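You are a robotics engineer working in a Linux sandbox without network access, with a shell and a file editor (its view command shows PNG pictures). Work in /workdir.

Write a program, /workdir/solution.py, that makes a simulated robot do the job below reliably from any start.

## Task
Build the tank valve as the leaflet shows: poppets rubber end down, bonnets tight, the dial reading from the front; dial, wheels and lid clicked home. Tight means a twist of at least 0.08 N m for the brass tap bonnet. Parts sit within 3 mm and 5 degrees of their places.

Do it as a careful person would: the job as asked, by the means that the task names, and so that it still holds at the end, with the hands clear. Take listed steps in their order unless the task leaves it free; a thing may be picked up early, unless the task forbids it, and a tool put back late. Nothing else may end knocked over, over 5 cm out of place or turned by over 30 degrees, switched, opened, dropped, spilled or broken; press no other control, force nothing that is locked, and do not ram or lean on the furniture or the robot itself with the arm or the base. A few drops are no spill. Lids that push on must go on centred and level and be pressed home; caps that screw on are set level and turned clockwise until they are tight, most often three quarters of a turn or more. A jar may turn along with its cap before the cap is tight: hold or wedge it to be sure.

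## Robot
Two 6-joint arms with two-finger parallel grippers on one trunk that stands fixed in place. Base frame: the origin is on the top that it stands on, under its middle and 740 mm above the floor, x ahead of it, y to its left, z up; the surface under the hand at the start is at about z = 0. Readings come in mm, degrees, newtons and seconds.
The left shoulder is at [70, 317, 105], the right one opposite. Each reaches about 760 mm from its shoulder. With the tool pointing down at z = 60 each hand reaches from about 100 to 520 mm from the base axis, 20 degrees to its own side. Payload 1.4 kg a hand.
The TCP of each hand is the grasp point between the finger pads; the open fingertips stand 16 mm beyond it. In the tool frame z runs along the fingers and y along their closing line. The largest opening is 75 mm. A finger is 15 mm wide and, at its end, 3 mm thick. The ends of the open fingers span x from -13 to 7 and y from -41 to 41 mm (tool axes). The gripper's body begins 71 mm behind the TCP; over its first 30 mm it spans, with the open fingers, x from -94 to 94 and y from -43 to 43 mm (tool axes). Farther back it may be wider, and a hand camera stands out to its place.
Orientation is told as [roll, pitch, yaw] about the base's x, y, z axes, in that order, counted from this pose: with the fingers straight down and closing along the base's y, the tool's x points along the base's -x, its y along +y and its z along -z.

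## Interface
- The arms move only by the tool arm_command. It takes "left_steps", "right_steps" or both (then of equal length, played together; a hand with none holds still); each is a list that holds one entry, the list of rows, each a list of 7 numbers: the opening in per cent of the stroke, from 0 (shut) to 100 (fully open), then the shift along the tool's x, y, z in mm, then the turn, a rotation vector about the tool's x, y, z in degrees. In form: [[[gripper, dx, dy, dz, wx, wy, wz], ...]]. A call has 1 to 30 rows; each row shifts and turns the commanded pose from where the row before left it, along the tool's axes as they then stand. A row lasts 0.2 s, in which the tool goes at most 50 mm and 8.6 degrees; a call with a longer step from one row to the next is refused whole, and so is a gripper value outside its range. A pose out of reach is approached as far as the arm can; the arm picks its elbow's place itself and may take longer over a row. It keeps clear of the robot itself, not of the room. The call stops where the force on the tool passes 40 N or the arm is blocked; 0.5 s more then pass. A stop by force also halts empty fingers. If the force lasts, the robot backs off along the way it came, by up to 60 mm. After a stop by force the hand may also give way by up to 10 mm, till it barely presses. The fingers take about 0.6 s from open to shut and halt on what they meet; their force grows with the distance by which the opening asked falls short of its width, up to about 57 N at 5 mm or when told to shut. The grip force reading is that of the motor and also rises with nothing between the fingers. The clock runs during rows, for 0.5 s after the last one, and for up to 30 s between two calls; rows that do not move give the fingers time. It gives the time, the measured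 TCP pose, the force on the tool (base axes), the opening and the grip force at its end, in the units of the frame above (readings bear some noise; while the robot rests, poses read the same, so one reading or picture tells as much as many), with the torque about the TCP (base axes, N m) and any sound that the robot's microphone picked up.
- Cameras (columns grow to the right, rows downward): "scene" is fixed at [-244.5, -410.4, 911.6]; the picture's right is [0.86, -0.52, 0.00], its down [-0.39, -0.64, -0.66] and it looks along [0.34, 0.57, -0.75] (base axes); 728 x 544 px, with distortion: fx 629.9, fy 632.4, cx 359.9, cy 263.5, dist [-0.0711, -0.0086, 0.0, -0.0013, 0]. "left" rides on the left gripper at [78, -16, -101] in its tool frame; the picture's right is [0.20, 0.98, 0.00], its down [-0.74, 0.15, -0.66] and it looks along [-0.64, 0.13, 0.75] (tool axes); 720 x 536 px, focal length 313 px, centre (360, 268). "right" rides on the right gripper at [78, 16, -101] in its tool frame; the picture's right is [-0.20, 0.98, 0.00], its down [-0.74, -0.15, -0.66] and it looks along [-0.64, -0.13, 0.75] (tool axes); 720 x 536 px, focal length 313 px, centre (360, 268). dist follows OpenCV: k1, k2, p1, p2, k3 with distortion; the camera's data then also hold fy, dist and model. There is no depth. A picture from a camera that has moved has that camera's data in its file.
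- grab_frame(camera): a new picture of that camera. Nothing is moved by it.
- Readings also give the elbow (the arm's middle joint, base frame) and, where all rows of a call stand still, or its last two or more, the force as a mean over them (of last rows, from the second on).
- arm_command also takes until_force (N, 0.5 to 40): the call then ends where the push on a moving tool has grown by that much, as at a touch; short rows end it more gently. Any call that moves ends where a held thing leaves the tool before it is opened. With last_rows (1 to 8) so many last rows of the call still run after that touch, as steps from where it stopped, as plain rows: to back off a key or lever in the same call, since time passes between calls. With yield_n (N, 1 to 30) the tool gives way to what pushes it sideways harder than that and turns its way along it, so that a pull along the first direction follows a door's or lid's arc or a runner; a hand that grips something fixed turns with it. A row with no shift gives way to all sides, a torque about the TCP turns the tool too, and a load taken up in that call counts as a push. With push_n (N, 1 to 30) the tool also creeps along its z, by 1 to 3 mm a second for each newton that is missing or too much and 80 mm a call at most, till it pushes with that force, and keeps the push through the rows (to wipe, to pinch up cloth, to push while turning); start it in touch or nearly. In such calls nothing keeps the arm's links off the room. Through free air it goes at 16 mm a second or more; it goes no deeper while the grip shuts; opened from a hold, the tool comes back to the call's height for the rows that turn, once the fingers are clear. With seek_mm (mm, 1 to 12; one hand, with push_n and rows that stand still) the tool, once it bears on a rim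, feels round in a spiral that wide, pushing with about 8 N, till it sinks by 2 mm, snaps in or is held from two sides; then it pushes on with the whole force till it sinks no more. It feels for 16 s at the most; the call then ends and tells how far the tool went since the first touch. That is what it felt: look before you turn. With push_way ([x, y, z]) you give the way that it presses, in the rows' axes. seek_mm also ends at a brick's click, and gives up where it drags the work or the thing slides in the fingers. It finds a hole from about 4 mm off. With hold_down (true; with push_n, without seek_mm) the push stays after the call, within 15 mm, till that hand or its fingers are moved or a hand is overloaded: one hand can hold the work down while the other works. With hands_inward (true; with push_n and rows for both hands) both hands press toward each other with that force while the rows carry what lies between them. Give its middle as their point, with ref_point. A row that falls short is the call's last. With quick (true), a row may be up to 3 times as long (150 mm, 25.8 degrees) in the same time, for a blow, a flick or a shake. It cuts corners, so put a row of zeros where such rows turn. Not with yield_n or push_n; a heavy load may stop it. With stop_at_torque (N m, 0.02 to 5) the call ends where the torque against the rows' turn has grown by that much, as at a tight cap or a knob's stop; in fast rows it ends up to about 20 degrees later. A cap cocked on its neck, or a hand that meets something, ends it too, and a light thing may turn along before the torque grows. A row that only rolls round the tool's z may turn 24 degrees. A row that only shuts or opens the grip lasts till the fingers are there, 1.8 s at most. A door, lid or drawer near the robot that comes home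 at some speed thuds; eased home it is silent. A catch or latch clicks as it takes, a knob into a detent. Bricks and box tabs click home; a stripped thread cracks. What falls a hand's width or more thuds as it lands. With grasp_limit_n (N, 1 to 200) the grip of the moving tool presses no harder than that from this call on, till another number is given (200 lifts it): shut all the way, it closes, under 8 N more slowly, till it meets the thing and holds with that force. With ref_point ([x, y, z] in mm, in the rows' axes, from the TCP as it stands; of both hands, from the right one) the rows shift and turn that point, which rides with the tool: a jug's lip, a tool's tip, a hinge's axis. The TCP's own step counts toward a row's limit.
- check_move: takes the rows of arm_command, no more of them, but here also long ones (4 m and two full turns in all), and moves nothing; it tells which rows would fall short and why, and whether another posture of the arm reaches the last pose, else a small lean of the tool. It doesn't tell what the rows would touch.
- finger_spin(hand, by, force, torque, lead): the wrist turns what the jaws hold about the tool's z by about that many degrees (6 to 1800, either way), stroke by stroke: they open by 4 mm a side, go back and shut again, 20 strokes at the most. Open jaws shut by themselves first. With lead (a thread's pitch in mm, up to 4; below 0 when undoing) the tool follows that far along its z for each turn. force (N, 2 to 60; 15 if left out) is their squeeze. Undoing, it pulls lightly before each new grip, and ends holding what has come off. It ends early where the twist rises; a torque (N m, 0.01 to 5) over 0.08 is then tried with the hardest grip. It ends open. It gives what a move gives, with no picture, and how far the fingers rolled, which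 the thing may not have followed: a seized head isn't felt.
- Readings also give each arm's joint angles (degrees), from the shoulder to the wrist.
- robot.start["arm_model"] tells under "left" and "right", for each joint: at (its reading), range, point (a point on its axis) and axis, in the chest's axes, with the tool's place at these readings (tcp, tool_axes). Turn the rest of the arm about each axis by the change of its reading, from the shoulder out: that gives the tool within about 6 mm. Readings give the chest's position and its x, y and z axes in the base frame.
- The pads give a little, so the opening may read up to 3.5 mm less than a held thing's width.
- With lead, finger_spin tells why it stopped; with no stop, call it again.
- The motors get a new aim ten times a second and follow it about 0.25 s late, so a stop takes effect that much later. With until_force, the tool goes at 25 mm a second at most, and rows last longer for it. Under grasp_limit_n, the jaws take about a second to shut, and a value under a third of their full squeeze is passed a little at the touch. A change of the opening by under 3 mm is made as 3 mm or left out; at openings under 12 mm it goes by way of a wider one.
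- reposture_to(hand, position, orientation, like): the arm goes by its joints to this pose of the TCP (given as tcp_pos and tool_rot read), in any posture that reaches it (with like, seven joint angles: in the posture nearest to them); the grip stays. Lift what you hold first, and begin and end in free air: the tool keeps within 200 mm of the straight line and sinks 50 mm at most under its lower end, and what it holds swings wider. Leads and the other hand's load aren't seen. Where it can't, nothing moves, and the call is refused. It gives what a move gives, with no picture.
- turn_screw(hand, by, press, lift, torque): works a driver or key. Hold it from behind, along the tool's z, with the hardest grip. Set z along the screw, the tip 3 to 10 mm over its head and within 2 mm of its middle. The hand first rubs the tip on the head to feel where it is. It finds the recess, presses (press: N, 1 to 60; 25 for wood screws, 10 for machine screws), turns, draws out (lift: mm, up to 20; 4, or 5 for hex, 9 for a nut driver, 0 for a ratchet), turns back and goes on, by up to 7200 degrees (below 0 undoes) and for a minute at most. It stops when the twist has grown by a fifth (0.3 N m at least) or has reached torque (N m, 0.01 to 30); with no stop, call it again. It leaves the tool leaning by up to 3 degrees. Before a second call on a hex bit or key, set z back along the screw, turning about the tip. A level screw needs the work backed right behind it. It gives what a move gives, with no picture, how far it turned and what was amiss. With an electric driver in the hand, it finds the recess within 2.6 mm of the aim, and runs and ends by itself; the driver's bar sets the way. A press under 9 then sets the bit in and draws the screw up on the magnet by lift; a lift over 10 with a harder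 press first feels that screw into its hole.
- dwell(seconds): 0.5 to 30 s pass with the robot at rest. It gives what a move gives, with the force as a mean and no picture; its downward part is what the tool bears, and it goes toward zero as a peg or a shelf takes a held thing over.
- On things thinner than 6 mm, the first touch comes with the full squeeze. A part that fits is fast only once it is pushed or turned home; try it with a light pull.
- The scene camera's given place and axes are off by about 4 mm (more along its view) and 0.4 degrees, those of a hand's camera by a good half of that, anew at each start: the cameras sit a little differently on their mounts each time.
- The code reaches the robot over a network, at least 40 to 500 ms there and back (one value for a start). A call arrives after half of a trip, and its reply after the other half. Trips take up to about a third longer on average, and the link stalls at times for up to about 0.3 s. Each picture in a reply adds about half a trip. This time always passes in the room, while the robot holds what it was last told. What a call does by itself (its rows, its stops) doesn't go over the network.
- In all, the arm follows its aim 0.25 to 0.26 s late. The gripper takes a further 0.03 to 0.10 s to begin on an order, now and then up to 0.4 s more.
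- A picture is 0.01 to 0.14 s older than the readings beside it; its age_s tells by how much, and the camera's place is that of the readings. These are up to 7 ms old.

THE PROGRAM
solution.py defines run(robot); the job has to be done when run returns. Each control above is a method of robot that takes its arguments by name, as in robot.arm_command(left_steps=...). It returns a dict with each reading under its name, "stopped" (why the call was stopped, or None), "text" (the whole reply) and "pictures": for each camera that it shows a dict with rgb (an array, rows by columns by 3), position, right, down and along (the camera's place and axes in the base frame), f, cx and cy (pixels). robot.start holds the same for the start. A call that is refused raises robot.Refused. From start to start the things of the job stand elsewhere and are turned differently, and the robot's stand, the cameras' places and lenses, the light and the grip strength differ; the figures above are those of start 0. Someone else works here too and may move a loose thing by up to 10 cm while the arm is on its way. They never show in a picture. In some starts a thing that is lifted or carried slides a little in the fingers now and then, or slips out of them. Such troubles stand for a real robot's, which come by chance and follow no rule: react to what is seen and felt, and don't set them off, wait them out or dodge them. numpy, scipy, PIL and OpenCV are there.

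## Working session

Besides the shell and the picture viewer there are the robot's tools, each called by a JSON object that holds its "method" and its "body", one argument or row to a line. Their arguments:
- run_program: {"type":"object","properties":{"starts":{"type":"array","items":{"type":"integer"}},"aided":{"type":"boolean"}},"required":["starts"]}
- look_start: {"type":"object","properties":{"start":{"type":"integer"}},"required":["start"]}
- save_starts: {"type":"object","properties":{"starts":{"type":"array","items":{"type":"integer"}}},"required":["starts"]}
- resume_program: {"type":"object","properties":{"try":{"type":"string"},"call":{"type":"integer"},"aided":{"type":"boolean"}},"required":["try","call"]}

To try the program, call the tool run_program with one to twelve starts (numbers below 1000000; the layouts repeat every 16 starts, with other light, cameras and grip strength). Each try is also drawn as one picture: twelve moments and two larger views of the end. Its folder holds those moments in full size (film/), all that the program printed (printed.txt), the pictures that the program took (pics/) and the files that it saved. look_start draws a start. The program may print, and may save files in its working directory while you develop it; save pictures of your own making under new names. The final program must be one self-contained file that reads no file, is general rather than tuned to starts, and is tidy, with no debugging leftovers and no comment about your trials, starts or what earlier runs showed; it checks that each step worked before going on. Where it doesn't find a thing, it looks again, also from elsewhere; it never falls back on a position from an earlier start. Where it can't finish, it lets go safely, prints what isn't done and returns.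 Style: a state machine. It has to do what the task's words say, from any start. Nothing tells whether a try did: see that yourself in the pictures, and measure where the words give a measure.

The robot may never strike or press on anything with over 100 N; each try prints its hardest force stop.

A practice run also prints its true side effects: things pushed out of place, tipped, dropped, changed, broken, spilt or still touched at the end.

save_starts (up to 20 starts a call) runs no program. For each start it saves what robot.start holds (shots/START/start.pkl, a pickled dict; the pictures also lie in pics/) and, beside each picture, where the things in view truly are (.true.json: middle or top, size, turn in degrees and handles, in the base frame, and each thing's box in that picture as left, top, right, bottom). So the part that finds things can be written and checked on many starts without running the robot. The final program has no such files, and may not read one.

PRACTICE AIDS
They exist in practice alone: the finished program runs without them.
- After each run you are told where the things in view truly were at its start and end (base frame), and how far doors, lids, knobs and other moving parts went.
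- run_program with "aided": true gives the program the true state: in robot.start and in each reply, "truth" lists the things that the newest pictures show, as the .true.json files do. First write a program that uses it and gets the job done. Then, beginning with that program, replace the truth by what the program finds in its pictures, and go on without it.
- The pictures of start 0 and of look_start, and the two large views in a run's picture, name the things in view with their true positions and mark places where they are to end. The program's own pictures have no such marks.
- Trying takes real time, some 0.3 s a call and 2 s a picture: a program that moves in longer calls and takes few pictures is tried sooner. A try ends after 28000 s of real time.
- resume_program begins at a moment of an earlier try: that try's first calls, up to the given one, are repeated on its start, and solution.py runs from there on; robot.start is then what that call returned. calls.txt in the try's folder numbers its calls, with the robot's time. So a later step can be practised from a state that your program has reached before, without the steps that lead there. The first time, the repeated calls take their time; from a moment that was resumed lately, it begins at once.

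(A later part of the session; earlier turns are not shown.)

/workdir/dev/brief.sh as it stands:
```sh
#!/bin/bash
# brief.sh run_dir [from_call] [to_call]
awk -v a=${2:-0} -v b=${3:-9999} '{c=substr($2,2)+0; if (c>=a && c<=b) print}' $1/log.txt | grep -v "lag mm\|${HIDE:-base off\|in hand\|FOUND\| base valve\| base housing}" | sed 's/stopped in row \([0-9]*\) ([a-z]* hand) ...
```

```bash
cd /workdir; cat dev/sb.sh; dev/sb.sh runs/029_start172 10 4 2>&1 | cut -c1-260 | tail -70
```

```text
#!/bin/bash
# sb.sh run_dir [before] [after]: the log round each setback
for c in $(grep "PRINT Setback" $1/log.txt | awk '{print substr($2,2)}'); do echo "=== $1 call $c"; W=${W:-190} dev/brief.sh $1 $((c-${2:-7})) $((c+${3:-0})) | grep -v "^c[0-9]* \(SURVEY\|PLAN\|RECOVER\)"; done
=== runs/029_start172 call 345
c335 dwe r 0 {'seconds': 0.5} t817 tcp [285.2, -299.2, 433.7] F [0.1, 0.8, 1.0] w 34.1
c336 arm l 20 t822 tcp [528.5, 164.8, 83.2] F [-0.3, -0.2, 0.5] w 42.1
c337 dwe l 0 {'seconds': 0.5} t823 tcp [528.4, 164.8, 83.2] F [0.3, -0.6, -0.1] w 42.1
c338 confirm rotor True at [530.6 164.3 10.5] tilt 0 yaw -90 doubt 1.0 scores [0.68, 0.68]
c338 GRASP
c339 arm l 2 t825 tcp [529.3, 163.6, 61.5] F [-1.4, 0.6, 0.8] w 42.1
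c340 arm l 5 u12 t827 tcp [530.5, 164.8, 39.6] F [0.9, 0.3, 0.8] w 42.1
c341 arm l 3 {'grasp_limit_n': 20} t830 tcp [530.6, 164.2, 38.2] F [0.9, -0.2, -0.1] w 18.7
c342 arm l 5 t832 tcp [531.0, 164.3, 80.8] F [-3.8, 0.6, -0.9] w 18.7
c343 load rotor q0.87 121 at [531.3 165.8 53.6] tilt 0.3 yaw -90.1
c343 CARRY
c344 arm l 23 t841 tcp [426.0, 70.7, 103.0] F [1.0, -0.7, 0.3] w 18.7
c345 arm l 23 t846 tcp [357.8, 18.3, 99.7] F [-1.0, 1.2, -0.7] w 0.0 stopped in row 18 (left hand): the held thing left the tool; the commanded pose is now the measured one
c345 PRINT Setback: the rotor has slipped out of the fingers
c346 arm l 15 t850 tcp [272.6, -29.8, 233.5] F [0.9, -0.5, 0.4] w 15.1
c347 dwe l 0 {'seconds': 0.5} t851 tcp [272.6, -29.8, 233.4] F [-0.1, -0.7, 0.1] w 15.1
c348 view 348 leads [] missing []
c348 MOVE rotor right cost 5.0 from [398.8 1.2 10. ] tilt 0/0 w 20 bite 4 final
c348 APPROACH
c349 arm l 15 t858 tcp [283.0, 301.5, 429.2] F [0.2, 0.2, 1.0] w 15.1
=== runs/029_start172 call 566
c556 arm r 3 t1246 tcp [312.4, -174.6, 126.6] F [0.6, 0.0, -0.1] w 41.1
c557 arm r 6 t1248 tcp [313.4, -174.7, 170.3] F [-0.3, 0.0, -0.3] w 41.1
c557 CHECK
c558 check hose stub q0.95 320 at [ 314.9 -178. 95.8] tilt 0.9 yaw -90.4
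c558 off [ 0.5 -0.2 0.1 0.9 -0.1 -0.2] likeness fast False
c558 MOVE lid left cost 8.6 from [568.2 54.6 13.4] tilt 23/22 w 37 bite 5 final
c558 APPROACH
c559 arm r 13 t1252 tcp [286.6, -300.7, 430.8] F [0.3, -0.4, -0.6] w 41.1
c560 dwe r 0 {'seconds': 0.5} t1253 tcp [285.7, -301.0, 430.9] F [0.3, 0.4, -0.2] w 41.1
c561 dwe r 0 {'seconds': 0.5} t1255 tcp [285.7, -301.0, 430.9] F [-0.8, 0.6, -0.3] w 41.1
c562 arm l 20 t1260 tcp [566.0, 52.2, 92.1] F [-1.8, 3.0, 6.0] w 59.0
c563 dwe l 0 {'seconds': 0.5} t1261 tcp [559.6, 52.5, 76.9] F [-3.8, 1.5, -2.3] w 59.0
c564 dwe l 0 {'seconds': 0.5} t1262 tcp [557.7, 53.5, 73.1] F [-13.9, 5.8, -6.3] w 59.0
c565 dwe l 0 {'seconds': 0.5} t1264 tcp [557.7, 53.4, 73.3] F [-13.5, 6.5, -7.0] w 59.0
c566 arm l 3 u12 t1265 tcp [550.0, 56.1, 54.9] F [0.8, -0.4, 0.5] w 59.0 stopped in row 2 (left hand): the force on the tool passed its limit at 40 N (the readings are from after the stop); 
c566 PRINT Setback: the left arm did not arrive (stopped in row 2 (left hand): the force on the tool passed its limit at 40 N (the readings are from after the stop); the commanded pose is no
c566 MOVE lid left cost 9.9 from [568.2 54.6 13.4] tilt 23/23 w 37 bite 5 final
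c566 APPROACH
c567 arm l 29 t1271 tcp [584.2, 44.0, 81.9] F [-0.9, -0.6, -1.2] w 59.0 stopped in row 27 (left hand): the force on the tool passed its limit at 40 N (the readings are from after the stop); 
c568 dwe l 0 {'seconds': 0.5} t1273 tcp [583.5, 44.0, 87.3] F [1.8, -0.7, -0.1] w 59.0 
c569 dwe l 0 {'seconds': 0.5} t1274 tcp [583.4, 44.0, 87.5] F [1.5, -0.4, -0.6] w 59.0 
c569 PRINT Setback: the left arm did not arrive (stopped in row 27 (left hand): the force on the tool passed its limit at 40 N (the readings are from after the stop); the commanded pose is n
c569 MOVE lid left cost 15.3 from [568.2 54.6 13.4] tilt 30/30 w 37 bite 5 final
c569 APPROACH
c570 arm l 20 t1279 tcp [557.5, 45.7, 89.7] F [2.3, -1.3, 0.7] w 59.0 
=== runs/029_start172 call 569
c559 arm r 13 t1252 tcp [286.6, -300.7, 430.8] F [0.3, -0.4, -0.6] w 41.1
c560 dwe r 0 {'seconds': 0.5} t1253 tcp [285.7, -301.0, 430.9] F [0.3, 0.4, -0.2] w 41.1
c561 dwe r 0 {'seconds': 0.5} t1255 tcp [285.7, -301.0, 430.9] F [-0.8, 0.6, -0.3] w 41.1
c562 arm l 20 t1260 tcp [566.0, 52.2, 92.1] F [-1.8, 3.0, 6.0] w 59.0
c563 dwe l 0 {'seconds': 0.5} t1261 tcp [559.6, 52.5, 76.9] F [-3.8, 1.5, -2.3] w 59.0
c564 dwe l 0 {'seconds': 0.5} t1262 tcp [557.7, 53.5, 73.1] F [-13.9, 5.8, -6.3] w 59.0
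c565 dwe l 0 {'seconds': 0.5} t1264 tcp [557.7, 53.4, 73.3] F [-13.5, 6.5, -7.0] w 59.0
c566 arm l 3 u12 t1265 tcp [550.0, 56.1, 54.9] F [0.8, -0.4, 0.5] w 59.0 stopped in row 2 (left hand): the force on the tool passed its limit at 40 N (the readings are from after the stop); 
c566 PRINT Setback: the left arm did not arrive (stopped in row 2 (left hand): the force on the tool passed its limit at 40 N (the readings are from after the stop); the commanded pose is no
c566 MOVE lid left cost 9.9 from [568.2 54.6 13.4] tilt 23/23 w 37 bite 5 final
c566 APPROACH
c567 arm l 29 t1271 tcp [584.2, 44.0, 81.9] F [-0.9, -0.6, -1.2] w 59.0 stopped in row 27 (left hand): the force on the tool passed its limit at 40 N (the readings are from after the stop); 
c568 dwe l 0 {'seconds': 0.5} t1273 tcp [583.5, 44.0, 87.3] F [1.8, -0.7, -0.1] w 59.0 
c569 dwe l 0 {'seconds': 0.5} t1274 tcp [583.4, 44.0, 87.5] F [1.5, -0.4, -0.6] w 59.0 
c569 PRINT Setback: the left arm did not arrive (stopped in row 27 (left hand): the force on the tool passed its limit at 40 N (the readings are from after the stop); the commanded pose is n
c569 MOVE lid left cost 15.3 from [568.2 54.6 13.4] tilt 30/30 w 37 bite 5 final
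c569 APPROACH
c570 arm l 20 t1279 tcp [557.5, 45.7, 89.7] F [2.3, -1.3, 0.7] w 59.0 
c571 dwe l 0 {'seconds': 0.5} t1281 tcp [557.4, 45.8, 90.0] F [-1.1, 0.4, 0.4] w 59.0 
c572 confirm lid True at [568.4 52.1 14.6] tilt 0 yaw -91 doubt 1.3 scores [0.87, 0.87, 0.74, 0.55]
c572 GRASP
c573 arm l 2 t1283 tcp [560.4, 43.1, 69.5] F [0.2, -0.6, 1.1] w 59.0 
```

```bash
cd /workdir; dev/sb.sh runs/029_start173 12 2 2>&1 | cut -c1-260 | head -90
```

```text
=== runs/029_start173 call 214
c202 arm l 11 {'stop_at_torque': 0.2} t478 tcp [326.3, 15.3, 103.3] F [-0.2, -0.1, 0.9] w 21.1 T [0.0, -0.06, -0.06] yaw -90.8 stopped in row 8 (left hand): the torque grew by the amount ask
c203 arm l 3 t480 tcp [326.1, 15.0, 103.3] F [0.6, -0.4, -0.7] w 34.1
c204 arm l 4 t482 tcp [326.7, 14.7, 128.8] F [-0.7, 0.7, -1.6] w 34.1
c204 CHECK
c205 check bonnet q0.80 258 at [329.1 28.2 89.5] tilt 0.8 yaw 0.7
c205 off [-0.1 0.8 1.3 -0. -0.8 -0. ] likeness fast True
c205 MOVE right bonnet left cost 105.4 from [160.1 356.8 10.9] tilt 30/30 w 32 bite 3 RELAY [180. 196.2 10.9] tilt 90>90
c205 APPROACH
c206 arm l 17 t487 tcp [262.3, 360.1, 130.2] F [1.4, -0.1, 0.4] w 54.0
c207 arm l 17 t491 tcp [142.9, 373.4, 65.0] F [-1.1, -0.7, 0.4] w 54.0
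c208 dwe l 0 {'seconds': 0.5} t492 tcp [142.9, 373.3, 65.0] F [0.2, -0.5, 0.6] w 54.0
c209 confirm bonnet True at [162.3 356.1 10.7] tilt 90 yaw -133 doubt 0.9 scores [0.62, 0.62, 0.61, 0.5]
c209 GRASP
c210 arm l 2 t494 tcp [142.9, 373.5, 60.6] F [-0.6, -0.7, 1.3] w 54.0 left hand out of reach, approached as far as the arm can: row 1 (row 1: the arm would meet the robot's body; short by 5.
c211 arm l 9 u12 t495 tcp [142.4, 373.8, 59.6] F [-0.3, -0.3, 0.4] w 54.0 left hand out of reach, approached as far as the arm can: row 1 (row 1: the arm would meet the robot's body; short b
c212 arm l 3 t496 tcp [142.5, 373.8, 59.6] F [0.3, -0.7, -0.5] w 54.0 left hand out of reach, approached as far as the arm can: row 1 (row 1: the arm would meet the robot's body; short by 14
c213 arm l 3 t497 tcp [142.5, 373.7, 59.6] F [-0.7, 0.3, 0.0] w 54.0 left hand out of reach, approached as far as the arm can: row 1 (row 1: the arm would meet the robot's body; short by 14.
c214 arm l 3 t498 tcp [142.5, 373.7, 59.6] F [-0.1, 0.8, 0.6] w 54.0 left hand out of reach, approached as far as the arm can: row 1 (row 1: the arm would meet the robot's body; short by 14.
c214 PRINT Setback: the fingers did not get down to the bonnet
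c215 arm l 3 t500 tcp [142.6, 373.2, 59.1] F [-1.4, 0.3, 0.2] w 63.1
c216 arm l 4 t501 tcp [143.0, 373.1, 90.1] F [-1.0, 0.0, -1.1] w 63.1
c216 MOVE right bonnet left cost 116.6 from [162.3 356.1 10.7] tilt 30/30 w 32 bite 3 RELAY [180. 196.2 10.9] tilt 90>90
c216 APPROACH
=== runs/029_start173 call 224
c212 arm l 3 t496 tcp [142.5, 373.8, 59.6] F [0.3, -0.7, -0.5] w 54.0 left hand out of reach, approached as far as the arm can: row 1 (row 1: the arm would meet the robot's body; short by 14
c213 arm l 3 t497 tcp [142.5, 373.7, 59.6] F [-0.7, 0.3, 0.0] w 54.0 left hand out of reach, approached as far as the arm can: row 1 (row 1: the arm would meet the robot's body; short by 14.
c214 arm l 3 t498 tcp [142.5, 373.7, 59.6] F [-0.1, 0.8, 0.6] w 54.0 left hand out of reach, approached as far as the arm can: row 1 (row 1: the arm would meet the robot's body; short by 14.
c214 PRINT Setback: the fingers did not get down to the bonnet
c215 arm l 3 t500 tcp [142.6, 373.2, 59.1] F [-1.4, 0.3, 0.2] w 63.1
c216 arm l 4 t501 tcp [143.0, 373.1, 90.1] F [-1.0, 0.0, -1.1] w 63.1
c216 MOVE right bonnet left cost 116.6 from [162.3 356.1 10.7] tilt 30/30 w 32 bite 3 RELAY [180. 196.2 10.9] tilt 90>90
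c216 APPROACH
c217 arm l 15 t506 tcp [144.7, 372.5, 63.8] F [0.4, 0.6, 0.1] w 54.0
c218 dwe l 0 {'seconds': 0.5} t507 tcp [144.7, 372.4, 63.8] F [-0.7, 0.8, 0.9] w 54.0
c219 confirm bonnet True at [162. 356.2 10.8] tilt 90 yaw -139 doubt 0.9 scores [0.6, 0.6, 0.59, 0.39]
c219 GRASP
c220 arm l 2 t509 tcp [144.0, 372.2, 57.2] F [0.6, 0.5, 0.2] w 54.0 left hand out of reach, approached as far as the arm can: row 1 (row 1: the arm would meet the robot's body; short by 4.0 
c221 arm l 8 u12 t510 tcp [144.4, 372.3, 55.4] F [0.6, -0.5, 0.5] w 54.0 left hand out of reach, approached as far as the arm can: row 2 (row 2: the arm would meet the robot's body; short by
c222 arm l 3 t511 tcp [144.4, 372.3, 55.4] F [0.2, 0.6, -0.2] w 54.0 left hand out of reach, approached as far as the arm can: row 1 (row 1: the arm would meet the robot's body; short by 12.
c223 arm l 3 t512 tcp [144.4, 372.2, 55.4] F [0.1, -0.1, -0.1] w 54.0 left hand out of reach, approached as far as the arm can: row 1 (row 1: the arm would meet the robot's body; short by 12
c224 arm l 3 t513 tcp [144.4, 372.2, 55.4] F [-0.1, 0.7, -0.4] w 54.0 left hand out of reach, approached as far as the arm can: row 1 (row 1: the arm would meet the robot's body; short by 13
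c224 PRINT Setback: the fingers did not get down to the bonnet
c225 arm l 3 t514 tcp [144.7, 372.4, 55.4] F [-0.4, -0.6, -1.1] w 63.1
c226 arm l 4 t516 tcp [144.7, 372.5, 85.1] F [1.8, 0.1, -0.4] w 63.1
c226 MOVE right bonnet left cost 128.8 from [162. 356.2 10.8] tilt 30/30 w 32 bite 3 RELAY [180. 196.2 10.9] tilt 90>90
c226 APPROACH
=== runs/029_start173 call 238
c226 arm l 4 t516 tcp [144.7, 372.5, 85.1] F [1.8, 0.1, -0.4] w 63.1
c226 MOVE right bonnet left cost 128.8 from [162. 356.2 10.8] tilt 30/30 w 32 bite 3 RELAY [180. 196.2 10.9] tilt 90>90
c226 APPROACH
c227 arm l 15 t521 tcp [145.4, 372.7, 63.8] F [-0.3, 0.8, 0.5] w 54.0
c228 dwe l 0 {'seconds': 0.5} t522 tcp [145.4, 372.7, 63.8] F [-0.5, 0.4, -0.4] w 54.0
c229 arm l 9 t525 tcp [139.7, 412.5, 92.2] F [0.0, 0.2, 1.0] w 15.0
c230 dwe l 0 {'seconds': 0.5} t526 tcp [139.7, 412.3, 92.3] F [-0.3, -0.5, -0.6] w 15.0
c231 confirm bonnet True at [161.9 356. 10.8] tilt 90 yaw -141 doubt 1.0 scores [0.69, 0.69, 0.68, 0.56]
c232 arm l 9 t529 tcp [145.6, 373.5, 63.4] F [1.2, 0.4, 1.2] w 54.0
c233 dwe l 0 {'seconds': 0.5} t531 tcp [145.6, 373.5, 63.4] F [-0.6, -0.1, 0.7] w 54.0
c233 GRASP
c234 arm l 2 t532 tcp [145.1, 372.8, 54.3] F [0.3, 0.5, 0.1] w 54.0 left hand out of reach, approached as far as the arm can: row 2 (row 2: the arm would meet the robot's body; short by 10.0
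c235 arm l 8 u12 t533 tcp [145.1, 372.8, 54.3] F [-0.7, 0.1, 0.6] w 54.0 left hand out of reach, approached as far as the arm can: row 1 (row 1: the arm would meet the robot's body; short by
c236 arm l 3 t534 tcp [145.1, 372.8, 54.3] F [-0.3, 0.4, 0.5] w 54.0 left hand out of reach, approached as far as the arm can: row 1 (row 1: the arm would meet the robot's body; short by 12.
c237 arm l 3 t535 tcp [145.1, 372.8, 54.3] F [0.4, 0.3, 0.9] w 54.0 left hand out of reach, approached as far as the arm can: row 1 (row 1: the arm would meet the robot's body; short by 12.0
c238 arm l 3 t536 tcp [145.1, 372.8, 54.3] F [-0.1, -0.6, 0.3] w 54.0 left hand out of reach, approached as far as the arm can: row 1 (row 1: the arm would meet the robot's body; short by 13
c238 PRINT Setback: the fingers did not get down to the bonnet
c239 arm l 3 t537 tcp [145.1, 372.7, 54.3] F [0.1, -0.8, 0.2] w 63.1
c240 arm l 4 t539 tcp [145.0, 372.5, 84.1] F [-0.3, -0.2, 0.0] w 63.1
c240 MOVE right bonnet left cost 140.8 from [161.9 356. 10.8] tilt 30/30 w 32 bite 3 RELAY [180. 196.2 10.9] tilt 90>90
c240 APPROACH
=== runs/029_start173 call 252
c240 arm l 4 t539 tcp [145.0, 372.5, 84.1] F [-0.3, -0.2, 0.0] w 63.1
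c240 MOVE right bonnet left cost 140.8 from [161.9 356. 10.8] tilt 30/30 w 32 bite 3 RELAY [180. 196.2 10.9] tilt 90>90
c240 APPROACH
c241 arm l 15 t543 tcp [144.9, 373.6, 65.0] F [-0.4, 0.7, -0.5] w 54.0
c242 dwe l 0 {'seconds': 0.5} t545 tcp [144.8, 373.5, 65.0] F [0.0, 0.3, 0.8] w 54.0
c243 arm l 9 t548 tcp [143.4, 412.5, 104.1] F [-1.1, -0.3, 0.4] w 15.0
c244 dwe l 0 {'seconds': 0.5} t549 tcp [143.3, 412.5, 104.1] F [0.7, -0.5, -0.8] w 15.0
c245 confirm bonnet True at [161.8 356.3 10.8] tilt 90 yaw -138 doubt 1.1 scores [0.7, 0.69, 0.66, 0.46]
c246 arm l 9 t552 tcp [143.9, 372.3, 63.0] F [-0.9, 1.8, -0.2] w 54.0
c247 dwe l 0 {'seconds': 0.5} t554 tcp [143.9, 372.3, 63.0] F [0.5, 1.0, 0.6] w 54.0
c247 GRASP
c248 arm l 2 t554 tcp [144.0, 372.4, 59.6] F [-0.3, -1.1, 0.6] w 54.0 left hand out of reach, approached as far as the arm can: row 1 (row 1: the arm would meet the robot's body; short by 6.
c249 arm l 9 u12 t556 tcp [144.0, 372.4, 59.6] F [0.3, 1.0, 0.6] w 54.0 left hand out of reach, approached as far as the arm can: row 1 (row 1: the arm would meet the robot's body; short by 
c250 arm l 3 t556 tcp [144.0, 372.4, 59.6] F [-0.9, 0.5, 0.8] w 54.0 left hand out of reach, approached as far as the arm can: row 1 (row 1: the arm would meet the robot's body; short by 14.
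c251 arm l 3 t558 tcp [144.0, 372.4, 59.6] F [-0.3, 0.3, 0.0] w 54.0 left hand out of reach, approached as far as the arm can: row 1 (row 1: the arm would meet the robot's body; short by 13.
c252 arm l 3 t559 tcp [144.0, 372.3, 59.6] F [-0.9, -0.6, 0.4] w 54.0 left hand out of reach, approached as far as the arm can: row 1 (row 1: the arm would meet the robot's body; short by 14
c252 PRINT Setback: the fingers did not get down to the bonnet
c253 arm l 3 t560 tcp [144.1, 372.8, 58.9] F [-0.1, 0.4, 0.1] w 63.1
c254 arm l 4 t562 tcp [145.8, 373.8, 88.2] F [-0.6, 0.6, 0.0] w 63.1
c254 MOVE right bonnet left cost 152.7 from [161.8 356.3 10.8] tilt 30/30 w 32 bite 3 RELAY [180. 196.2 10.9] tilt 90>90
```

```bash
cd /workdir; grep -n "c56[2-9] \|c57[0-6] " runs/029_start172/log.txt | cut -c1-420; sed -n 1,80p dev/trace.py
```

```text
1280: 886 c562       arm l 20  t1260 tcp [566.0, 52.2, 92.1] F [-1.8, 3.0, 6.0] w 59.0
1281: 886 c562            lag mm [3.9 4.6 6.4]
1282: 887 c563       dwe l 0 {'seconds': 0.5} t1261 tcp [559.6, 52.5, 76.9] F [-3.8, 1.5, -2.3] w 59.0
1283: 887 c564       dwe l 0 {'seconds': 0.5} t1262 tcp [557.7, 53.5, 73.1] F [-13.9, 5.8, -6.3] w 59.0
1284: 888 c565       dwe l 0 {'seconds': 0.5} t1264 tcp [557.7, 53.4, 73.3] F [-13.5, 6.5, -7.0] w 59.0
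1285: 888 c566       arm l 3 {'until_force': 12} t1265 tcp [550.0, 56.1, 54.9] F [0.8, -0.4, 0.5] w 59.0 stops so far: 1, the hardest at 40 N stopped in row 2 (left hand): the force on the tool passed its limit at 40 N (the readings are from after the stop); the commanded pose is now the measured one
1286: 888 c566 PRINT Setback: the left arm did not arrive (stopped in row 2 (left hand): the force on the tool passed its limit at 40 N (the readings are from after the stop); the commanded pose is now the measured one)
1287: 888 c566 RECOVER
1288: 888 c566 SURVEY
1289: 888 c566 PLAN
1290: 888 c566 MOVE lid left cost 9.9 from [568.2  54.6  13.4] tilt 23/23 w 37 bite 5 final
1291: 888 c566 APPROACH
1292: 891 c567       arm l 29  t1271 tcp [584.2, 44.0, 81.9] F [-0.9, -0.6, -1.2] w 59.0 stops so far: 2, the hardest at 40 N stopped in row 27 (left hand): the force on the tool passed its limit at 40 N (the readings are from after the stop); the commanded pose is now the measured one
1293: 891 c568       dwe l 0 {'seconds': 0.5} t1273 tcp [583.5, 44.0, 87.3] F [1.8, -0.7, -0.1] w 59.0 stops so far: 2, the hardest at 40 N
1294: 892 c569       dwe l 0 {'seconds': 0.5} t1274 tcp [583.4, 44.0, 87.5] F [1.5, -0.4, -0.6] w 59.0 stops so far: 2, the hardest at 40 N
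1295: 892 c569 PRINT Setback: the left arm did not arrive (stopped in row 27 (left hand): the force on the tool passed its limit at 40 N (the readings are from after the stop); the commanded pose is now the measured one)
1296: 892 c569 RECOVER
1297: 892 c569 SURVEY
1298: 892 c569 PLAN
1299: 892 c569 MOVE lid left cost 15.3 from [568.2  54.6  13.4] tilt 30/30 w 37 bite 5 final
1300: 892 c569 APPROACH
1301: 894 c570       arm l 20  t1279 tcp [557.5, 45.7, 89.7] F [2.3, -1.3, 0.7] w 59.0 stops so far: 2, the hardest at 40 N
1302: 894 c570            lag mm [-2.3  0.8  3.2]
1303: 894 c571       dwe l 0 {'seconds': 0.5} t1281 tcp [557.4, 45.8, 90.0] F [-1.1, 0.4, 0.4] w 59.0 stops so far: 2, the hardest at 40 N
1304: 895 c572    confirm lid True at [568.4  52.1  14.6] tilt 0 yaw -91 doubt 1.3 scores [0.87, 0.87, 0.74, 0.55]
1305: 895 c572 GRASP
1306: 896 c573       arm l 2  t1283 tcp [560.4, 43.1, 69.5] F [0.2, -0.6, 1.1] w 59.0 stops so far: 2, the hardest at 40 N
1307: 896 c573            lag mm [0.5 1.  1.8]
1308: 896 c574       arm l 6 {'until_force': 12} t1285 tcp [560.1, 40.4, 41.4] F [-2.4, 1.7, 0.2] w 59.0 stops so far: 2, the hardest at 40 N
1309: 896 c574            lag mm [ 0.4 -1.5 -1.3]
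1310: 897 c575       arm l 1  t1286 tcp [559.2, 42.1, 41.3] F [3.5, -1.9, -0.3] w 59.0 stops so far: 2, the hardest at 40 N
1311: 897 c575            lag mm [-0.5  0.2 -1.4]
1312: 897 c576       arm l 3 {'grasp_limit_n': 57.0} t1288 tcp [558.8, 42.4, 41.8] F [-0.8, 0.5, 0.2] w 36.9 stops so far: 2, the hardest at 40 N
1313: 897 c576            lag mm [-0.4  0.3  0.5]


# ---- dev only: tracing ----
import pickle,time,traceback
np.set_printoptions(precision=1, suppress=True, linewidth=250)
LOGF=open('log.txt','w'); T0=time.time(); CALL=[0]; FITS=[]; TRUTH={}; LAST_TRUTH=[]
_print=print; LASTH=['left']
def log(*a): _print('%4.0f c%-3d'%(time.time()-T0,CALL[0]),*a,file=LOGF,flush=True)
KINDS={'tap poppet':POPPET,'brass tap bonnet':BONNET,'gauge magnet rotor':ROTOR,'level dial':DIAL,'red hand wheel':RED_WHEEL,'green hand wheel':GREEN_WHEEL,'yellow valve housing':HOUSING,'vent hose stub':STUB,'clear housing lid':LID,'small drilled block':BLOCK,'tank valve leaflet':LEAFLET}
def thing_of(t):
    k=KINDS[t['name']]; base=flat(*t['centre'][:2],t['foot_top_z'][0],t['yaw']+{DIAL:90,HOUSING:90,LEAFLET:90}.get(k,0))
    if t['tilt']>45: base=base@k.rests[1]
    return Thing(k,base,k is LEAFLET)
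def take_truth(r):
    if r.get('truth') is not None:
        LAST_TRUTH[:]=r['truth']
        for t in r['truth']:
            same=[k for k in TRUTH if k[0]==t['name']]
            near=[k for k in same if norm(np.array(k[1])-t['centre'])<15]
            if not near and len(same)>=(2 if KINDS.get(t['name']) in(POPPET,BONNET,STUB) else 1): near=[min(same,key=lambda k:norm(np.array(k[1])-t['centre']))]
            for k in near: del TRUTH[k]
            TRUTH[t['name'],tuple(t['centre'])]=t
def spy(robot):
    take_truth(robot.start)
    for name in ('arm_command','grab_frame','finger_spin','dwell'):
        def wrapped(f=getattr(robot,name),name=name,**kw):
            CALL[0]+=1
            try: r=f(**kw)
            except Exception as e: log('   REFUSED',name,e); raise
            take_truth(r)
            extra=[l for l in r.get('text','').split('\n') if not l.startswith(('left_','right_','clock','chest','left joints','right joints'))]
            if name!='grab_frame':
                h=LASTH[0]='left' if 'left_steps' in kw else 'right' if 'right_steps' in kw else LASTH[0]
                o={k:v for k,v in kw.items() if 'steps' not in k and k!='push_way'}
                log('     ',name[:3],h[0],len(kw.get(h+'_steps',[[]])[0]),o or '','t%.0f'%r['clock'],'tcp',r[h+'_tcp_pos'],'F',r[h+'_contact_force'],'w',r[h+'_grip_width'],*(['T',r[h+'_wrist_torque'],'yaw',r[h+'_tool_rot'][2]] if 'stop_at_torque' in kw else []),*[e[:330].replace('; the commanded pose now lies on the row\'s line, as far along as the tool got','') for e in extra])
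            return r
        setattr(robot,name,wrapped)
def wrap_method(cls,name,after):
    f=getattr(cls,name)
    def g(self,*a,**k):
        r=f(self,*a,**k); after(self,r,*a,**k); return r
    setattr(cls,name,g)
LAGS=[]
_send=Arm.send
def send(self,readings,**o):
    r=_send(self,readings,**o)
    if not r: log('           lag mm',(self.reading-readings[-1])[:3,3])
    return r
Arm.send=send
def _look(self,v): v.call=CALL[0]; v.h=self.name; v.width=self.width; v.mount=self.mount; v.truth=list(LAST_TRUTH)
wrap_method(Arm,'look',_look)
def tr(thing,view):
    T=[t for t in view.truth if KINDS.get(t['name']) is thing.kind]; t=min(T,key=lambda t:norm(thing.middle-t['centre']),default=None)
    return ['TRUE',t['centre'],t['tilt'],t['yaw']] if t else []
def report(tag,thing,view,fit,start=None):
    c=carry(fit.pose,thing.kind.shape.middle)
    T=[t for t in view.truth if KINDS.get(t['name']) is thing.kind]; t=min(T,key=lambda t:norm(c-t['centre']),default=None)
    log('  ',tag,thing.kind.name,'q%.2f'%fit.quality,fit.points,'at',c,'tilt %.1f yaw %.1f'%(angle_between(fit.pose[:3,2],UP),yaw_of(fit.pose)),*(['TRUE',t['centre'],t['tilt'],t['yaw']] if t else []))
    FITS.append(dict(call=view.call,h=view.h,tag=tag,kind=thing.kind.name,pose=fit.pose,camera=view.camera,q=fit.quality,width=view.width,mount=view.mount,screens=None))
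def _conf(s,r,thing,view):
    log('   confirm',thing.kind.name,r,'at',thing.middle,'tilt %.0f yaw %.0f'%(angle_between(thing.pose[:3,2],UP),yaw_of(thing.pose)),'doubt %.1f'%thing.doubt,'scores',np.array(sorted(SC)[::-1][:4]).round(2).tolist(),*tr(thing,view)); SC.clear()
    FITS.append(dict(call=view.call,h=view.h,tag='confirm' if r else 'GONE',kind=thing.kind.name,pose=thing.pose,camera=view.camera,q=0,width=view.width,mount=view.mount,things=[(t.kind.name,t.pose,t.seated) for t in s.bench.things if t is not thing]))
SC=[]
wrap_method(Spotter,'score',lambda s,r,*a: SC.append(r))
_cf=Spotter.confirm
Spotter.confirm=lambda s,t,v:(SC.clear(),_cf(s,t,v))[1]
wrap_method(Spotter,'confirm',_conf)
_disc=Spotter.discover
def disc(s,view):
    old=list(s.bench.things); known=[(t.kind.name,t.pose,t.seated) for t in old]; L=_disc(s,view)
    FITS.append(dict(call=view.call,h=view.h,tag='survey',kind=None,pose=None,camera=view.camera,q=0,width=view.width,mount=view.mount,truth=view.truth,things=known,upset=[k.name for k in s.upset],fallen=[k.name for k in s.fallen]))
    for t in s.bench.things:
        if t not in old:
            log('   FOUND in',view.call,t.kind.name,t.middle,'tilt %.0f yaw %.0f'%(angle_between(t.pose[:3,2],UP),yaw_of(t.pose)),'doubt %.1f'%t.doubt,*tr(t,view))
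            FITS.append(dict(call=view.call,h=view.h,tag='found',kind=t.kind.name,pose=t.pose,camera=view.camera,q=0,width=view.width,mount=view.mount))
    log('   view',view.call,'leads',[(l.thing.kind.name,round(float(l.score),2),l.thing.middle.round().tolist()) for l in L],'missing',[k.name for k in s.bench.missing()])
    return L
Spotter.discover=disc
def _ov(s,v): v.call=CALL[0]; v.h='scene'; v.width=0; v.mount=np.eye(4); v.truth=[]
wrap_method(Job,'overview',_ov)
```

```bash
cd /workdir; cat src/c_robot.py; cat src/g_bench.py
```

```text
# --------------------------------------------------------------------------------------
# The robot's build. side is +1 for the right arm and -1 for the left one. Joint angles are
# rows of six; most functions take many rows at once.
# --------------------------------------------------------------------------------------

JOINT_LOW = np.array([-148.0, -88, 17, -88, 2, -118])
JOINT_HIGH = np.array([173.0, 118, 175, 88, 178, 118])
HOME = np.array([0.0, 25, 73, 82, 90, 0])
UPPER_ARM, FOREARM, FOREARM_RISE, WRIST_LINK = 264.0, 245.0, 60.0, 74.0
SHOULDER = np.array([20.0, 0.0, 105.0])
WRIST_TO_TOOL = pose(rotation=rot_y(90)) @ pose((44.0, 0.0, 166.3))
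STROKE = 75.0

# Sections of a finger: z in the tool's frame, x of its back edge, and its thickness.
FINGER = np.array([(16, -7, 3), (-12, -28, 8), (-35, -52, 17), (-55, -75, 25.5), (-71, -92, 26)])
FINGER_FRONT = 6.5
# The edges of the right hand's shut fingers that its camera sees: outer outline, inner back edge.
FINGER_EDGES = {
    -1: ([(6.28, -2.64, 13.12), (6.31, -6.54, -11.27), (6.37, -22.6, -50.12), (5.44, -23.43, -68.53)],
         [(-6.78, 0.66, 14.82), (-50.16, -2.11, -33.59)]),
    1: ([(5.59, 3.99, 12.46), (6.43, 8.01, -13.4), (6.26, 25.44, -54.92), (6.3, 25.35, -62.9)],
        [(1.79, -0.97, 11.15), (-65.59, 3.54, -44.4)])}


def hinges(axis, angles):
    """Poses that turn about one of the axes."""
    angles = np.radians(angles)
    frames = np.tile(np.eye(4), (len(angles), 1, 1))
    i, j = (axis + 1) % 3, (axis + 2) % 3
    frames[:, i, i] = frames[:, j, j] = np.cos(angles)
    frames[:, j, i] = np.sin(angles)
    frames[:, i, j] = -frames[:, j, i]
    return frames


def foot(side):
    return pose((60.0, -300.0 * side, 0.0))


def links(side, joints):
    """The poses of upper arm, forearm, wrist link, roll motor and tool."""
    q = np.atleast_2d(joints).T
    upper = foot(side) @ hinges(2, side * q[0]) @ pose(SHOULDER) @ hinges(1, q[1])
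    fore = upper @ pose((0, 0, UPPER_ARM)) @ hinges(1, q[2] - 90)
    wrist = fore @ pose((FOREARM, 0, FOREARM_RISE)) @ hinges(1, q[3])
    motor = wrist @ pose((WRIST_LINK, 0, 0)) @ hinges(2, side * (90 - q[4]))
    return upper, fore, wrist, motor, motor @ hinges(0, side * q[5]) @ WRIST_TO_TOOL


def solve_joints(side, tools):
    """The joint angles that give the tool's poses; NaN where the arm is too short."""
    wrist = inverse(foot(side)) @ np.reshape(tools, (-1, 4, 4)) @ inverse(WRIST_TO_TOOL)
    swing = np.degrees(np.arctan2(wrist[:, 1, 3], wrist[:, 0, 3]))
    m = pose(-SHOULDER) @ hinges(2, -swing) @ wrist
    pitch = np.arctan2(-m[:, 2, 0], m[:, 0, 0])
    out, up = m[:, 0, 3] - WRIST_LINK * np.cos(pitch), m[:, 2, 3] + WRIST_LINK * np.sin(pitch)
    span, lower = np.hypot(out, up), math.hypot(FOREARM, FOREARM_RISE)
    with np.errstate(invalid="ignore"):
        lean = np.arctan2(out, up) - np.arccos((UPPER_ARM ** 2 + span ** 2 - lower ** 2)
                                               / (2 * UPPER_ARM * span))
        bend = math.atan2(FOREARM_RISE, FOREARM) + np.arccos(
            (span ** 2 - UPPER_ARM ** 2 - lower ** 2) / (2 * UPPER_ARM * lower))
    sway, roll = np.arcsin(np.clip(m[:, 1, 0], -1, 1)), np.arctan2(-m[:, 1, 2], m[:, 1, 1])
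    return np.c_[side * swing, np.degrees(np.c_[lean, bend, pitch + np.pi / 2 - lean - bend,
                                                np.pi / 2 - side * sway, side * roll])]


def sag(joints):
    """By how much the joints give under the arm's weight, beyond what their motors tell."""
    q = np.radians(np.atleast_2d(joints).T)
    pitch, none = q[1] + q[2] + q[3] - np.pi / 2, np.zeros_like(q[0])
    return np.c_[none, 0.3 * np.sin(q[1]), none, 0.56 * np.cos(pitch),
                 0.53 * np.sin(pitch) * np.cos(q[4]), none]


def joint_room(joints):
    """How far the joints are from their nearest limit."""
    return np.nan_to_num(np.minimum(joints - JOINT_LOW, JOINT_HIGH - joints).min(axis=-1), nan=-90)


def camera_mount(side):
    along, right = unit([-0.6435, -0.1325 * side, 0.754]), np.array([-0.2035 * side, 0.979, 0])
    right = unit(right - along * (along @ right))
    return pose((78, 16 * side, -101), np.c_[right, np.cross(along, right), along])


def finger_edges(side, width):
    lines = [(np.array(line) + (0, sign * width / 2, 0)) * (1, side, 1)
             for sign, pair in FINGER_EDGES.items() for line in pair]
    legs = [line[i:i + 2] for line in lines for i in range(len(line) - 1)]
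    return Shape([box(-1, 1, -1, 1, -21, -20, drawn="")], legs)


@functools.lru_cache(maxsize=None)
def gripper_shape(width):
    """What the gripper hides from its camera."""
    solids = [box(-92, 12, -66, 66, -101, -71)]
    for sign in (-1, 1):
        cuts = [rectangle(back, FINGER_FRONT, sign * width / 2, sign * (width / 2 + thickness), z)
                for z, back, thickness in FINGER]
        solids += [Solid(*pair) for pair in zip(cuts, cuts[1:])]
    return Shape(solids)


@functools.lru_cache(maxsize=None)
def gripper_balls(side, width):
    """Balls (x, y, z, radius) that fill the gripper, in the tool's frame."""
    balls = []
    for z in (14.5, 8, 1, -7, -15, -25, -37, -52, -66):
        back, thickness = (np.interp(-z, -FINGER[:, 0], FINGER[:, k]) for k in (1, 2))
        radius = thickness / 2
        count = math.ceil((FINGER_FRONT - back - thickness) / max(5, 1.3 * radius)) + 1
        balls += [(x, sign * (width / 2 + radius), z, radius) for sign in (-1, 1)
                  for x in np.linspace(back + radius, FINGER_FRONT - radius, count)]
    balls += [(-87, y, -60, 7) for y in np.linspace(-43, 43, 7)]
    balls += [(x, y, -86, 16) for x in (-78, -55, -30, -6) for y in (-30, 0, 30)]
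    balls += [(-44, 0, z, 33) for z in (-115, -145, -170)]
    balls += [(x, 0.2 * x * side, -109, 6) for x in (0, 15, 30, 45, 60)]
    cube = [(x, y, z) for x in (-6, 6) for y in (-6, 6) for z in (-18, -6)]
    balls += [(*point, 8) for point in carry(camera_mount(side), cube)]
    return np.array(balls, float)


LINK_BALLS = [np.array(balls, float) for balls in (
    [(0, 0, z, 45) for z in range(0, 265, 53)],
    [(x, 0, FOREARM_RISE, 38) for x in range(20, 246, 45)],
    [(35, 0, 0, 36), (WRIST_LINK, 0, 68, 42)],
    [(0, 0, 0, 36)])]


def place_balls(frames, balls):
    """The balls carried by each of the frames: an array of frames by balls by four."""
    centres = balls[:, :3] @ frames[:, :3, :3].transpose(0, 2, 1) + frames[:, None, :3, 3]
    return np.concatenate([centres, np.broadcast_to(balls[:, 3:], centres.shape[:2] + (1,))], axis=2)


# --------------------------------------------------------------------------------------
# What stands on the bench, and ways for the arms that keep clear of it.
# --------------------------------------------------------------------------------------

PARKED = np.array([0.0, -20, 58, 80, 90, 0])
TALLEST_PART, SMALL_PART = 80.0, 45.0
BENCH_LOW, BENCH_HIGH = (-380.0, -770.0), (440.0, 680.0)    # from the valve; walls are behind and to the right
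FAR = 60.0      # gaps wider than this are not told apart


def ball_gaps(balls, others):
    """For each row of balls, the least gap to the others (one set, or a set for each row)."""
    spans = np.linalg.norm(balls[:, :, None, :3] - others[..., None, :, :3], axis=-1)
    return (spans - balls[:, :, None, 3] - others[..., None, :, 3]).min(axis=(1, 2))


class Bench:
    def __init__(self, arms):
        self.arms = arms
        self.things = [Thing(STAND, np.eye(4), seated=True)]
        self.valve = None
        self.ground = []        # places where things have stood
        self.dice = np.random.default_rng(0)

    def find(self, kind, seated=False):
        return [thing for thing in self.things if thing.kind is kind and thing.seated == seated]

    def missing(self):
        return [kind for kind, count in LOOSE_THINGS.items()
                if sum(thing.kind is kind for thing in self.things) < count]

    @property
    def unseen_height(self):
        """Up to here things may stand that are not known."""
        return TALLEST_PART if HOUSING in self.missing() else SMALL_PART

    def base(self, step):
        return self.find(step.base, seated=True)[0]

    def within(self, points):
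        """Which points lie where loose things can be: on the bench, and not behind the leaflet."""
        places = carry(inverse(self.valve.pose), points)[..., :2]
        inside = ((places - 10 > BENCH_LOW) & (places + 10 < BENCH_HIGH)).all(axis=-1)
        for leaflet in self.find(LEAFLET, seated=True):
            x, y, _ = np.moveaxis(carry(inverse(leaflet.pose), points), -1, 0)
            inside &= (x < -95) | (np.abs(y) > 205)
        return inside

    def floor(self, points):
        """The height of the bench, or of the known things on it, under each point."""
        places = np.reshape(points, (-1, 3)) * (1, 1, 0)
        heights = np.zeros(len(places))
        for thing in self.things:
            if thing.kind not in (STAND, LEAFLET) and (thing.seated or thing.kind is BLOCK):
                local, shape = inverse(thing.pose), thing.kind.shape
                near = np.flatnonzero(np.linalg.norm((places - thing.middle)[:, :2], axis=1) < shape.radius)
                for solid in shape.solids:
                    shares = solid.crossing(carry(local, places[near]), carry(local, thing.middle + UP * 1e5), 0.0)
                    heights[near] = np.maximum(heights[near], shares * 1e5)
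        return heights.reshape(np.shape(points)[:-1])

    def carries(self, support, thing):
        """Whether a thing lies on the valve or the block, or against it."""
        gap = support.kind.shape.distance(carry(inverse(support.pose), thing.middle[None]))[0]
        firm = support.kind is BLOCK or support.seated and support.kind is not LEAFLET
        return firm and gap < thing.kind.shape.radius

    def gap(self, point):
        return self.gaps(np.r_[point, 0][None])

    def free_spots(self, thing):
        """Places with room for a thing, within the stretch of bench that things were seen on."""
        anchors = [self.valve.pose[:2, 3]] + [foot(arm.side)[:2, 3] for arm in self.arms]
        outline = ConvexHull(np.array(self.ground + anchors)).equations
        spots = np.array([(x, y, 20.0) for x in range(120, 520, 30) for y in range(-510, 511, 30)])
        spots = spots[(spots[:, :2] @ outline[:, :2].T + outline[:, 2]).max(axis=1) < 0]
        room = np.min([other.kind.shape.distance(carry(inverse(other.pose), spots))
                       for other in self.things if other is not thing], axis=0)
        room -= thing.kind.shape.size[:2].max() / 2
        found = []
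        for index in np.argsort(-room):
            if room[index] > 20 and all(norm(spots[index, :2] - spot) > 65 for spot in found):
                found.append(spots[index, :2])
        return found[:14]

    def gaps(self, balls, skip=()):
        """For each row of balls, the least gap to the things and to the walls."""
        centres, radii = balls[..., :3].reshape(-1, 3), balls[..., 3].ravel()
        gaps = np.full(len(centres), FAR)
        if self.valve:
            x, y, _ = carry(inverse(self.valve.pose), centres).T
            gaps = np.minimum(gaps, np.minimum(BENCH_HIGH[0] - x, y - BENCH_LOW[1]) - radii)
        for thing in self.things:
            if thing in skip:
                continue
            shape, local = thing.kind.shape, carry(inverse(thing.pose), centres)
            near = np.flatnonzero(shape.box_distance(local) - radii < np.minimum(gaps, FAR / 2))
            if len(near):
                gaps[near] = np.minimum(gaps[near], shape.distance(local[near]) - radii[near])
        return gaps.reshape(balls.shape[:-1]).min(axis=-1)

    def room(self, arm, joints, width, skip=(), load=None, alone=False):
        """For each row of joint angles: the arm's gap to things, and its height over the bench.

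        alone: reckon with the other arm parked, wherever it is now.
        """
        *body, tools = arm.frames(joints)
        hand = gripper_balls(arm.side, round(width))
        if load:
            skin, skip = carry(load.pose, load.thing.kind.shape.skin), [load.thing]
            hand = np.vstack([hand, np.c_[skin, np.ones(len(skin))]])
        hand = place_balls(tools, hand)
        body = [place_balls(frames, balls) for frames, balls in zip(body, LINK_BALLS)]
        moving = np.concatenate([hand] + body[1:], axis=1)
        coarse = moving[:, (moving[0, :, 3] > 7) | (np.arange(moving.shape[1]) % 5 == 0)]
        other = next(each for each in self.arms if each is not arm)
        *others, other_tool = other.frames(PARKED if alone else other.joints)
        other_hand = gripper_balls(other.side, round(other.width))
        standing = np.vstack([place_balls(f, balls)[0] for f, balls in zip(others, LINK_BALLS)]
                             + [place_balls(other_tool, other_hand[other_hand[:, 3] > 12][::2])[0]])
        gaps = [self.gaps(moving, skip), ball_gaps(coarse, standing),
                ball_gaps(hand[:, hand[0, :, 3] > 7], body[0])]
        return np.min(gaps, axis=0), (moving[..., 2] - moving[..., 3]).min(axis=1)

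    def risen(self, arm, joints, height):
        """Joint angles that lift the tool to a height, leaning outward as far as that takes."""
        tool = arm.frames(joints)[-1][0]
        if tool[2, 3] >= height:
            return joints
        outward = unit((tool[:3, 3] - foot(arm.side)[:3, 3]) * (1, 1, 0))
        options = arm.joints_for([
            pose(np.r_[tool[:2, 3], height] - outward * pull, turn(np.cross(outward, UP) * lean) @ tool[:3, :3])
            for lean in range(0, 70, 6) for pull in (0, 30, 70)])
        options = options[joint_room(options) > 3]
        return options[np.abs(options - joints).sum(axis=1).argmin()] if len(options) else joints

    def usual_routes(self, arm, goal):
        """Lists of waypoints to a goal: straight, by way of greater heights, and with the arm folded."""
        routes = [[goal]]
        for height in (120, 160, 210, 270):
            first, last = self.risen(arm, arm.joints, height), self.risen(arm, goal, height)
            routes += [[first, goal], [last, goal], [first, last, goal]]
        for share in (0.3, 0.6, 1.0):
            fold = share * np.array([0, 1, 1, 1, 0.5, 0])
            routes.append([first, first + (PARKED - first) * fold, last + (PARKED - last) * fold, last, goal])
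        return routes

    def detour(self, start, goal, free):
        """Waypoints round what is in the way, from random trees that grow from both ends till they meet."""
        trees = [[[start]], [[goal]]]
        lowest, highest = np.min([start, goal, PARKED], axis=0) - 15, np.max([start, goal, PARKED], axis=0) + 15
        for count in range(300):
            target = np.clip(self.dice.uniform(lowest - count / 4, highest + count / 4), JOINT_LOW + 8, JOINT_HIGH - 8)
            for tree in trees[::1 if count % 2 else -1]:
                chain = tree[np.abs([chain[-1] - target for chain in tree]).sum(axis=1).argmin()]
                path = joint_path([chain[-1], target], 2.5)
                clear = np.r_[free(path), False].argmin()
                target = target if clear == len(path) else path[int(0.8 * clear)]
                tree.append(chain + [target])
            if clear == len(path):
                points, route = trees[0][-1] + trees[1][-1][::-1], [start]
                while route[-1] is not goal:
                    route.append(next((point for point in points[:0:-1]
                                       if free(joint_path([route[-1], point], 2.5)).all()), goal))
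                return route[1:]
        return [goal]

    def lowered(self, arm, route, cost):
        """A route brought down as far as that pays, so that a part that slips does not fall far."""
        points = joint_path([arm.joints, *route], 10.0)[1:-1]
        least, indices = cost(points), np.arange(len(points) - 1)
        for (depth, spread), middle in itertools.product(((40, 3), (20, 3), (20, 2), (10, 1)), indices):
            depths = depth * np.maximum(1 - np.abs(indices - middle) / spread, 0)
            tools = shifted(arm.frames(points[:-1])[-1], -np.outer(depths, UP))
            lower = np.vstack([arm.joints_for(tools), points[-1]])
            if joint_room(lower[:-1][depths > 0]).min() > 5 and (price := cost(lower)) < least:
                points, least = lower, price
        return list(points)

    def route(self, arm, goal):
        """Waypoints from where the arm is to the goal, with as much room as is to be had."""
        def room(path):
            gap, height = self.room(arm, path, max(arm.width, arm.opening), load=arm.load)
            return np.minimum(gap * (0.6 if arm.load else 1.0), height - self.unseen_height), height

        def cost(route):
            gap, height = room(joint_path([arm.joints, *route], 2.0))
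            costs = height / 15 if arm.load else 20 * np.maximum(1 - height / TALLEST_PART, 0)
            costs += 35 * np.maximum(1 - gap / wanted, 0) ** 2 + 200 * np.maximum(1 - 3 * gap / wanted, 0)
            return route_length(arm.joints, route) + costs.sum() if gap.min() > least else math.inf

        wanted = 15 if len(arm.sightings) > 2 else 40
        least = min(wanted / 3, room(np.array([arm.joints, goal]))[0].min() - 1.5)
        best = min(self.usual_routes(arm, goal), key=cost)
        if cost(best) == math.inf:
            best = min((self.detour(arm.joints, goal, lambda path: room(path)[0] > least + margin)
                        for margin in (0.2, 0.2, 1.0)), key=cost)
        if cost(best) == math.inf:
            return None
        return self.lowered(arm, best, cost) if arm.load else best

    def travel(self, arm, goal):
        def short_by():
            step = to_step(inverse(arm.tool) @ arm.frames(goal)[-1][0])
            return max(norm(step[:3]), 2 * norm(step[3:]))

        if joint_room(goal) <= 0:
            raise Setback(f"the {arm.name} arm cannot reach that pose")
        if short_by() < 5:
            return
        waypoints = self.route(arm, goal)
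        if waypoints is None:
            raise Setback(f"there is no clear way for the {arm.name} arm")
        stopped = arm.follow(waypoints)
        arm.pause()
        if not stopped and 10 < short_by() < 40:
            stopped = arm.glide(arm.frames(goal)[-1][0], 5, until_force=12)
        if stopped or short_by() > 15:
            raise Setback(f"the {arm.name} arm did not arrive ({stopped})")

    def vantages(self, arm, target, distances, count=1500, room=25.0, alone=False):
        """Rows of joint angles from which the camera looks down on a point, past the fingers."""
        draw = functools.partial(self.dice.uniform, size=count)
        bearing = heading(target - foot(arm.side)[:3, 3])
        tools = (hinges(2, bearing + draw(-30, 30)) @ hinges(1, -draw(-15, 85))
                 @ hinges(0, draw(-40, 40)) @ hinges(2, draw(-115, 115)) @ pose(rotation=DOWNWARD))
        rays = unit(np.c_[draw(-0.15, 0.15), draw(-0.5, -0.38), np.ones(count)])
        spots = carry(arm.mount, rays * draw(*distances)[:, None])
        tools[:, :3, 3] = target - np.einsum("nij,nj->ni", tools[:, :3, :3], spots)
        joints = arm.joints_for(tools)
        steep = unit((tools @ arm.mount)[:, :3, 3] - target)[:, 2] > 0.55
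        joints = joints[steep & (joint_room(joints) > 6)][:120]
        if not len(joints):
            return joints
        gap, height = self.room(arm, joints, max(arm.width, arm.opening), alone=alone)
        return joints[(gap > room) & (height > self.unseen_height + room)]


def route_length(start, waypoints):
    legs = np.abs(np.diff([start, *waypoints], axis=0)) * (1.3, 1.3, 1, 0.7, 0.7, 0.7)
    return float(np.linalg.norm(legs, axis=1).sum())
```

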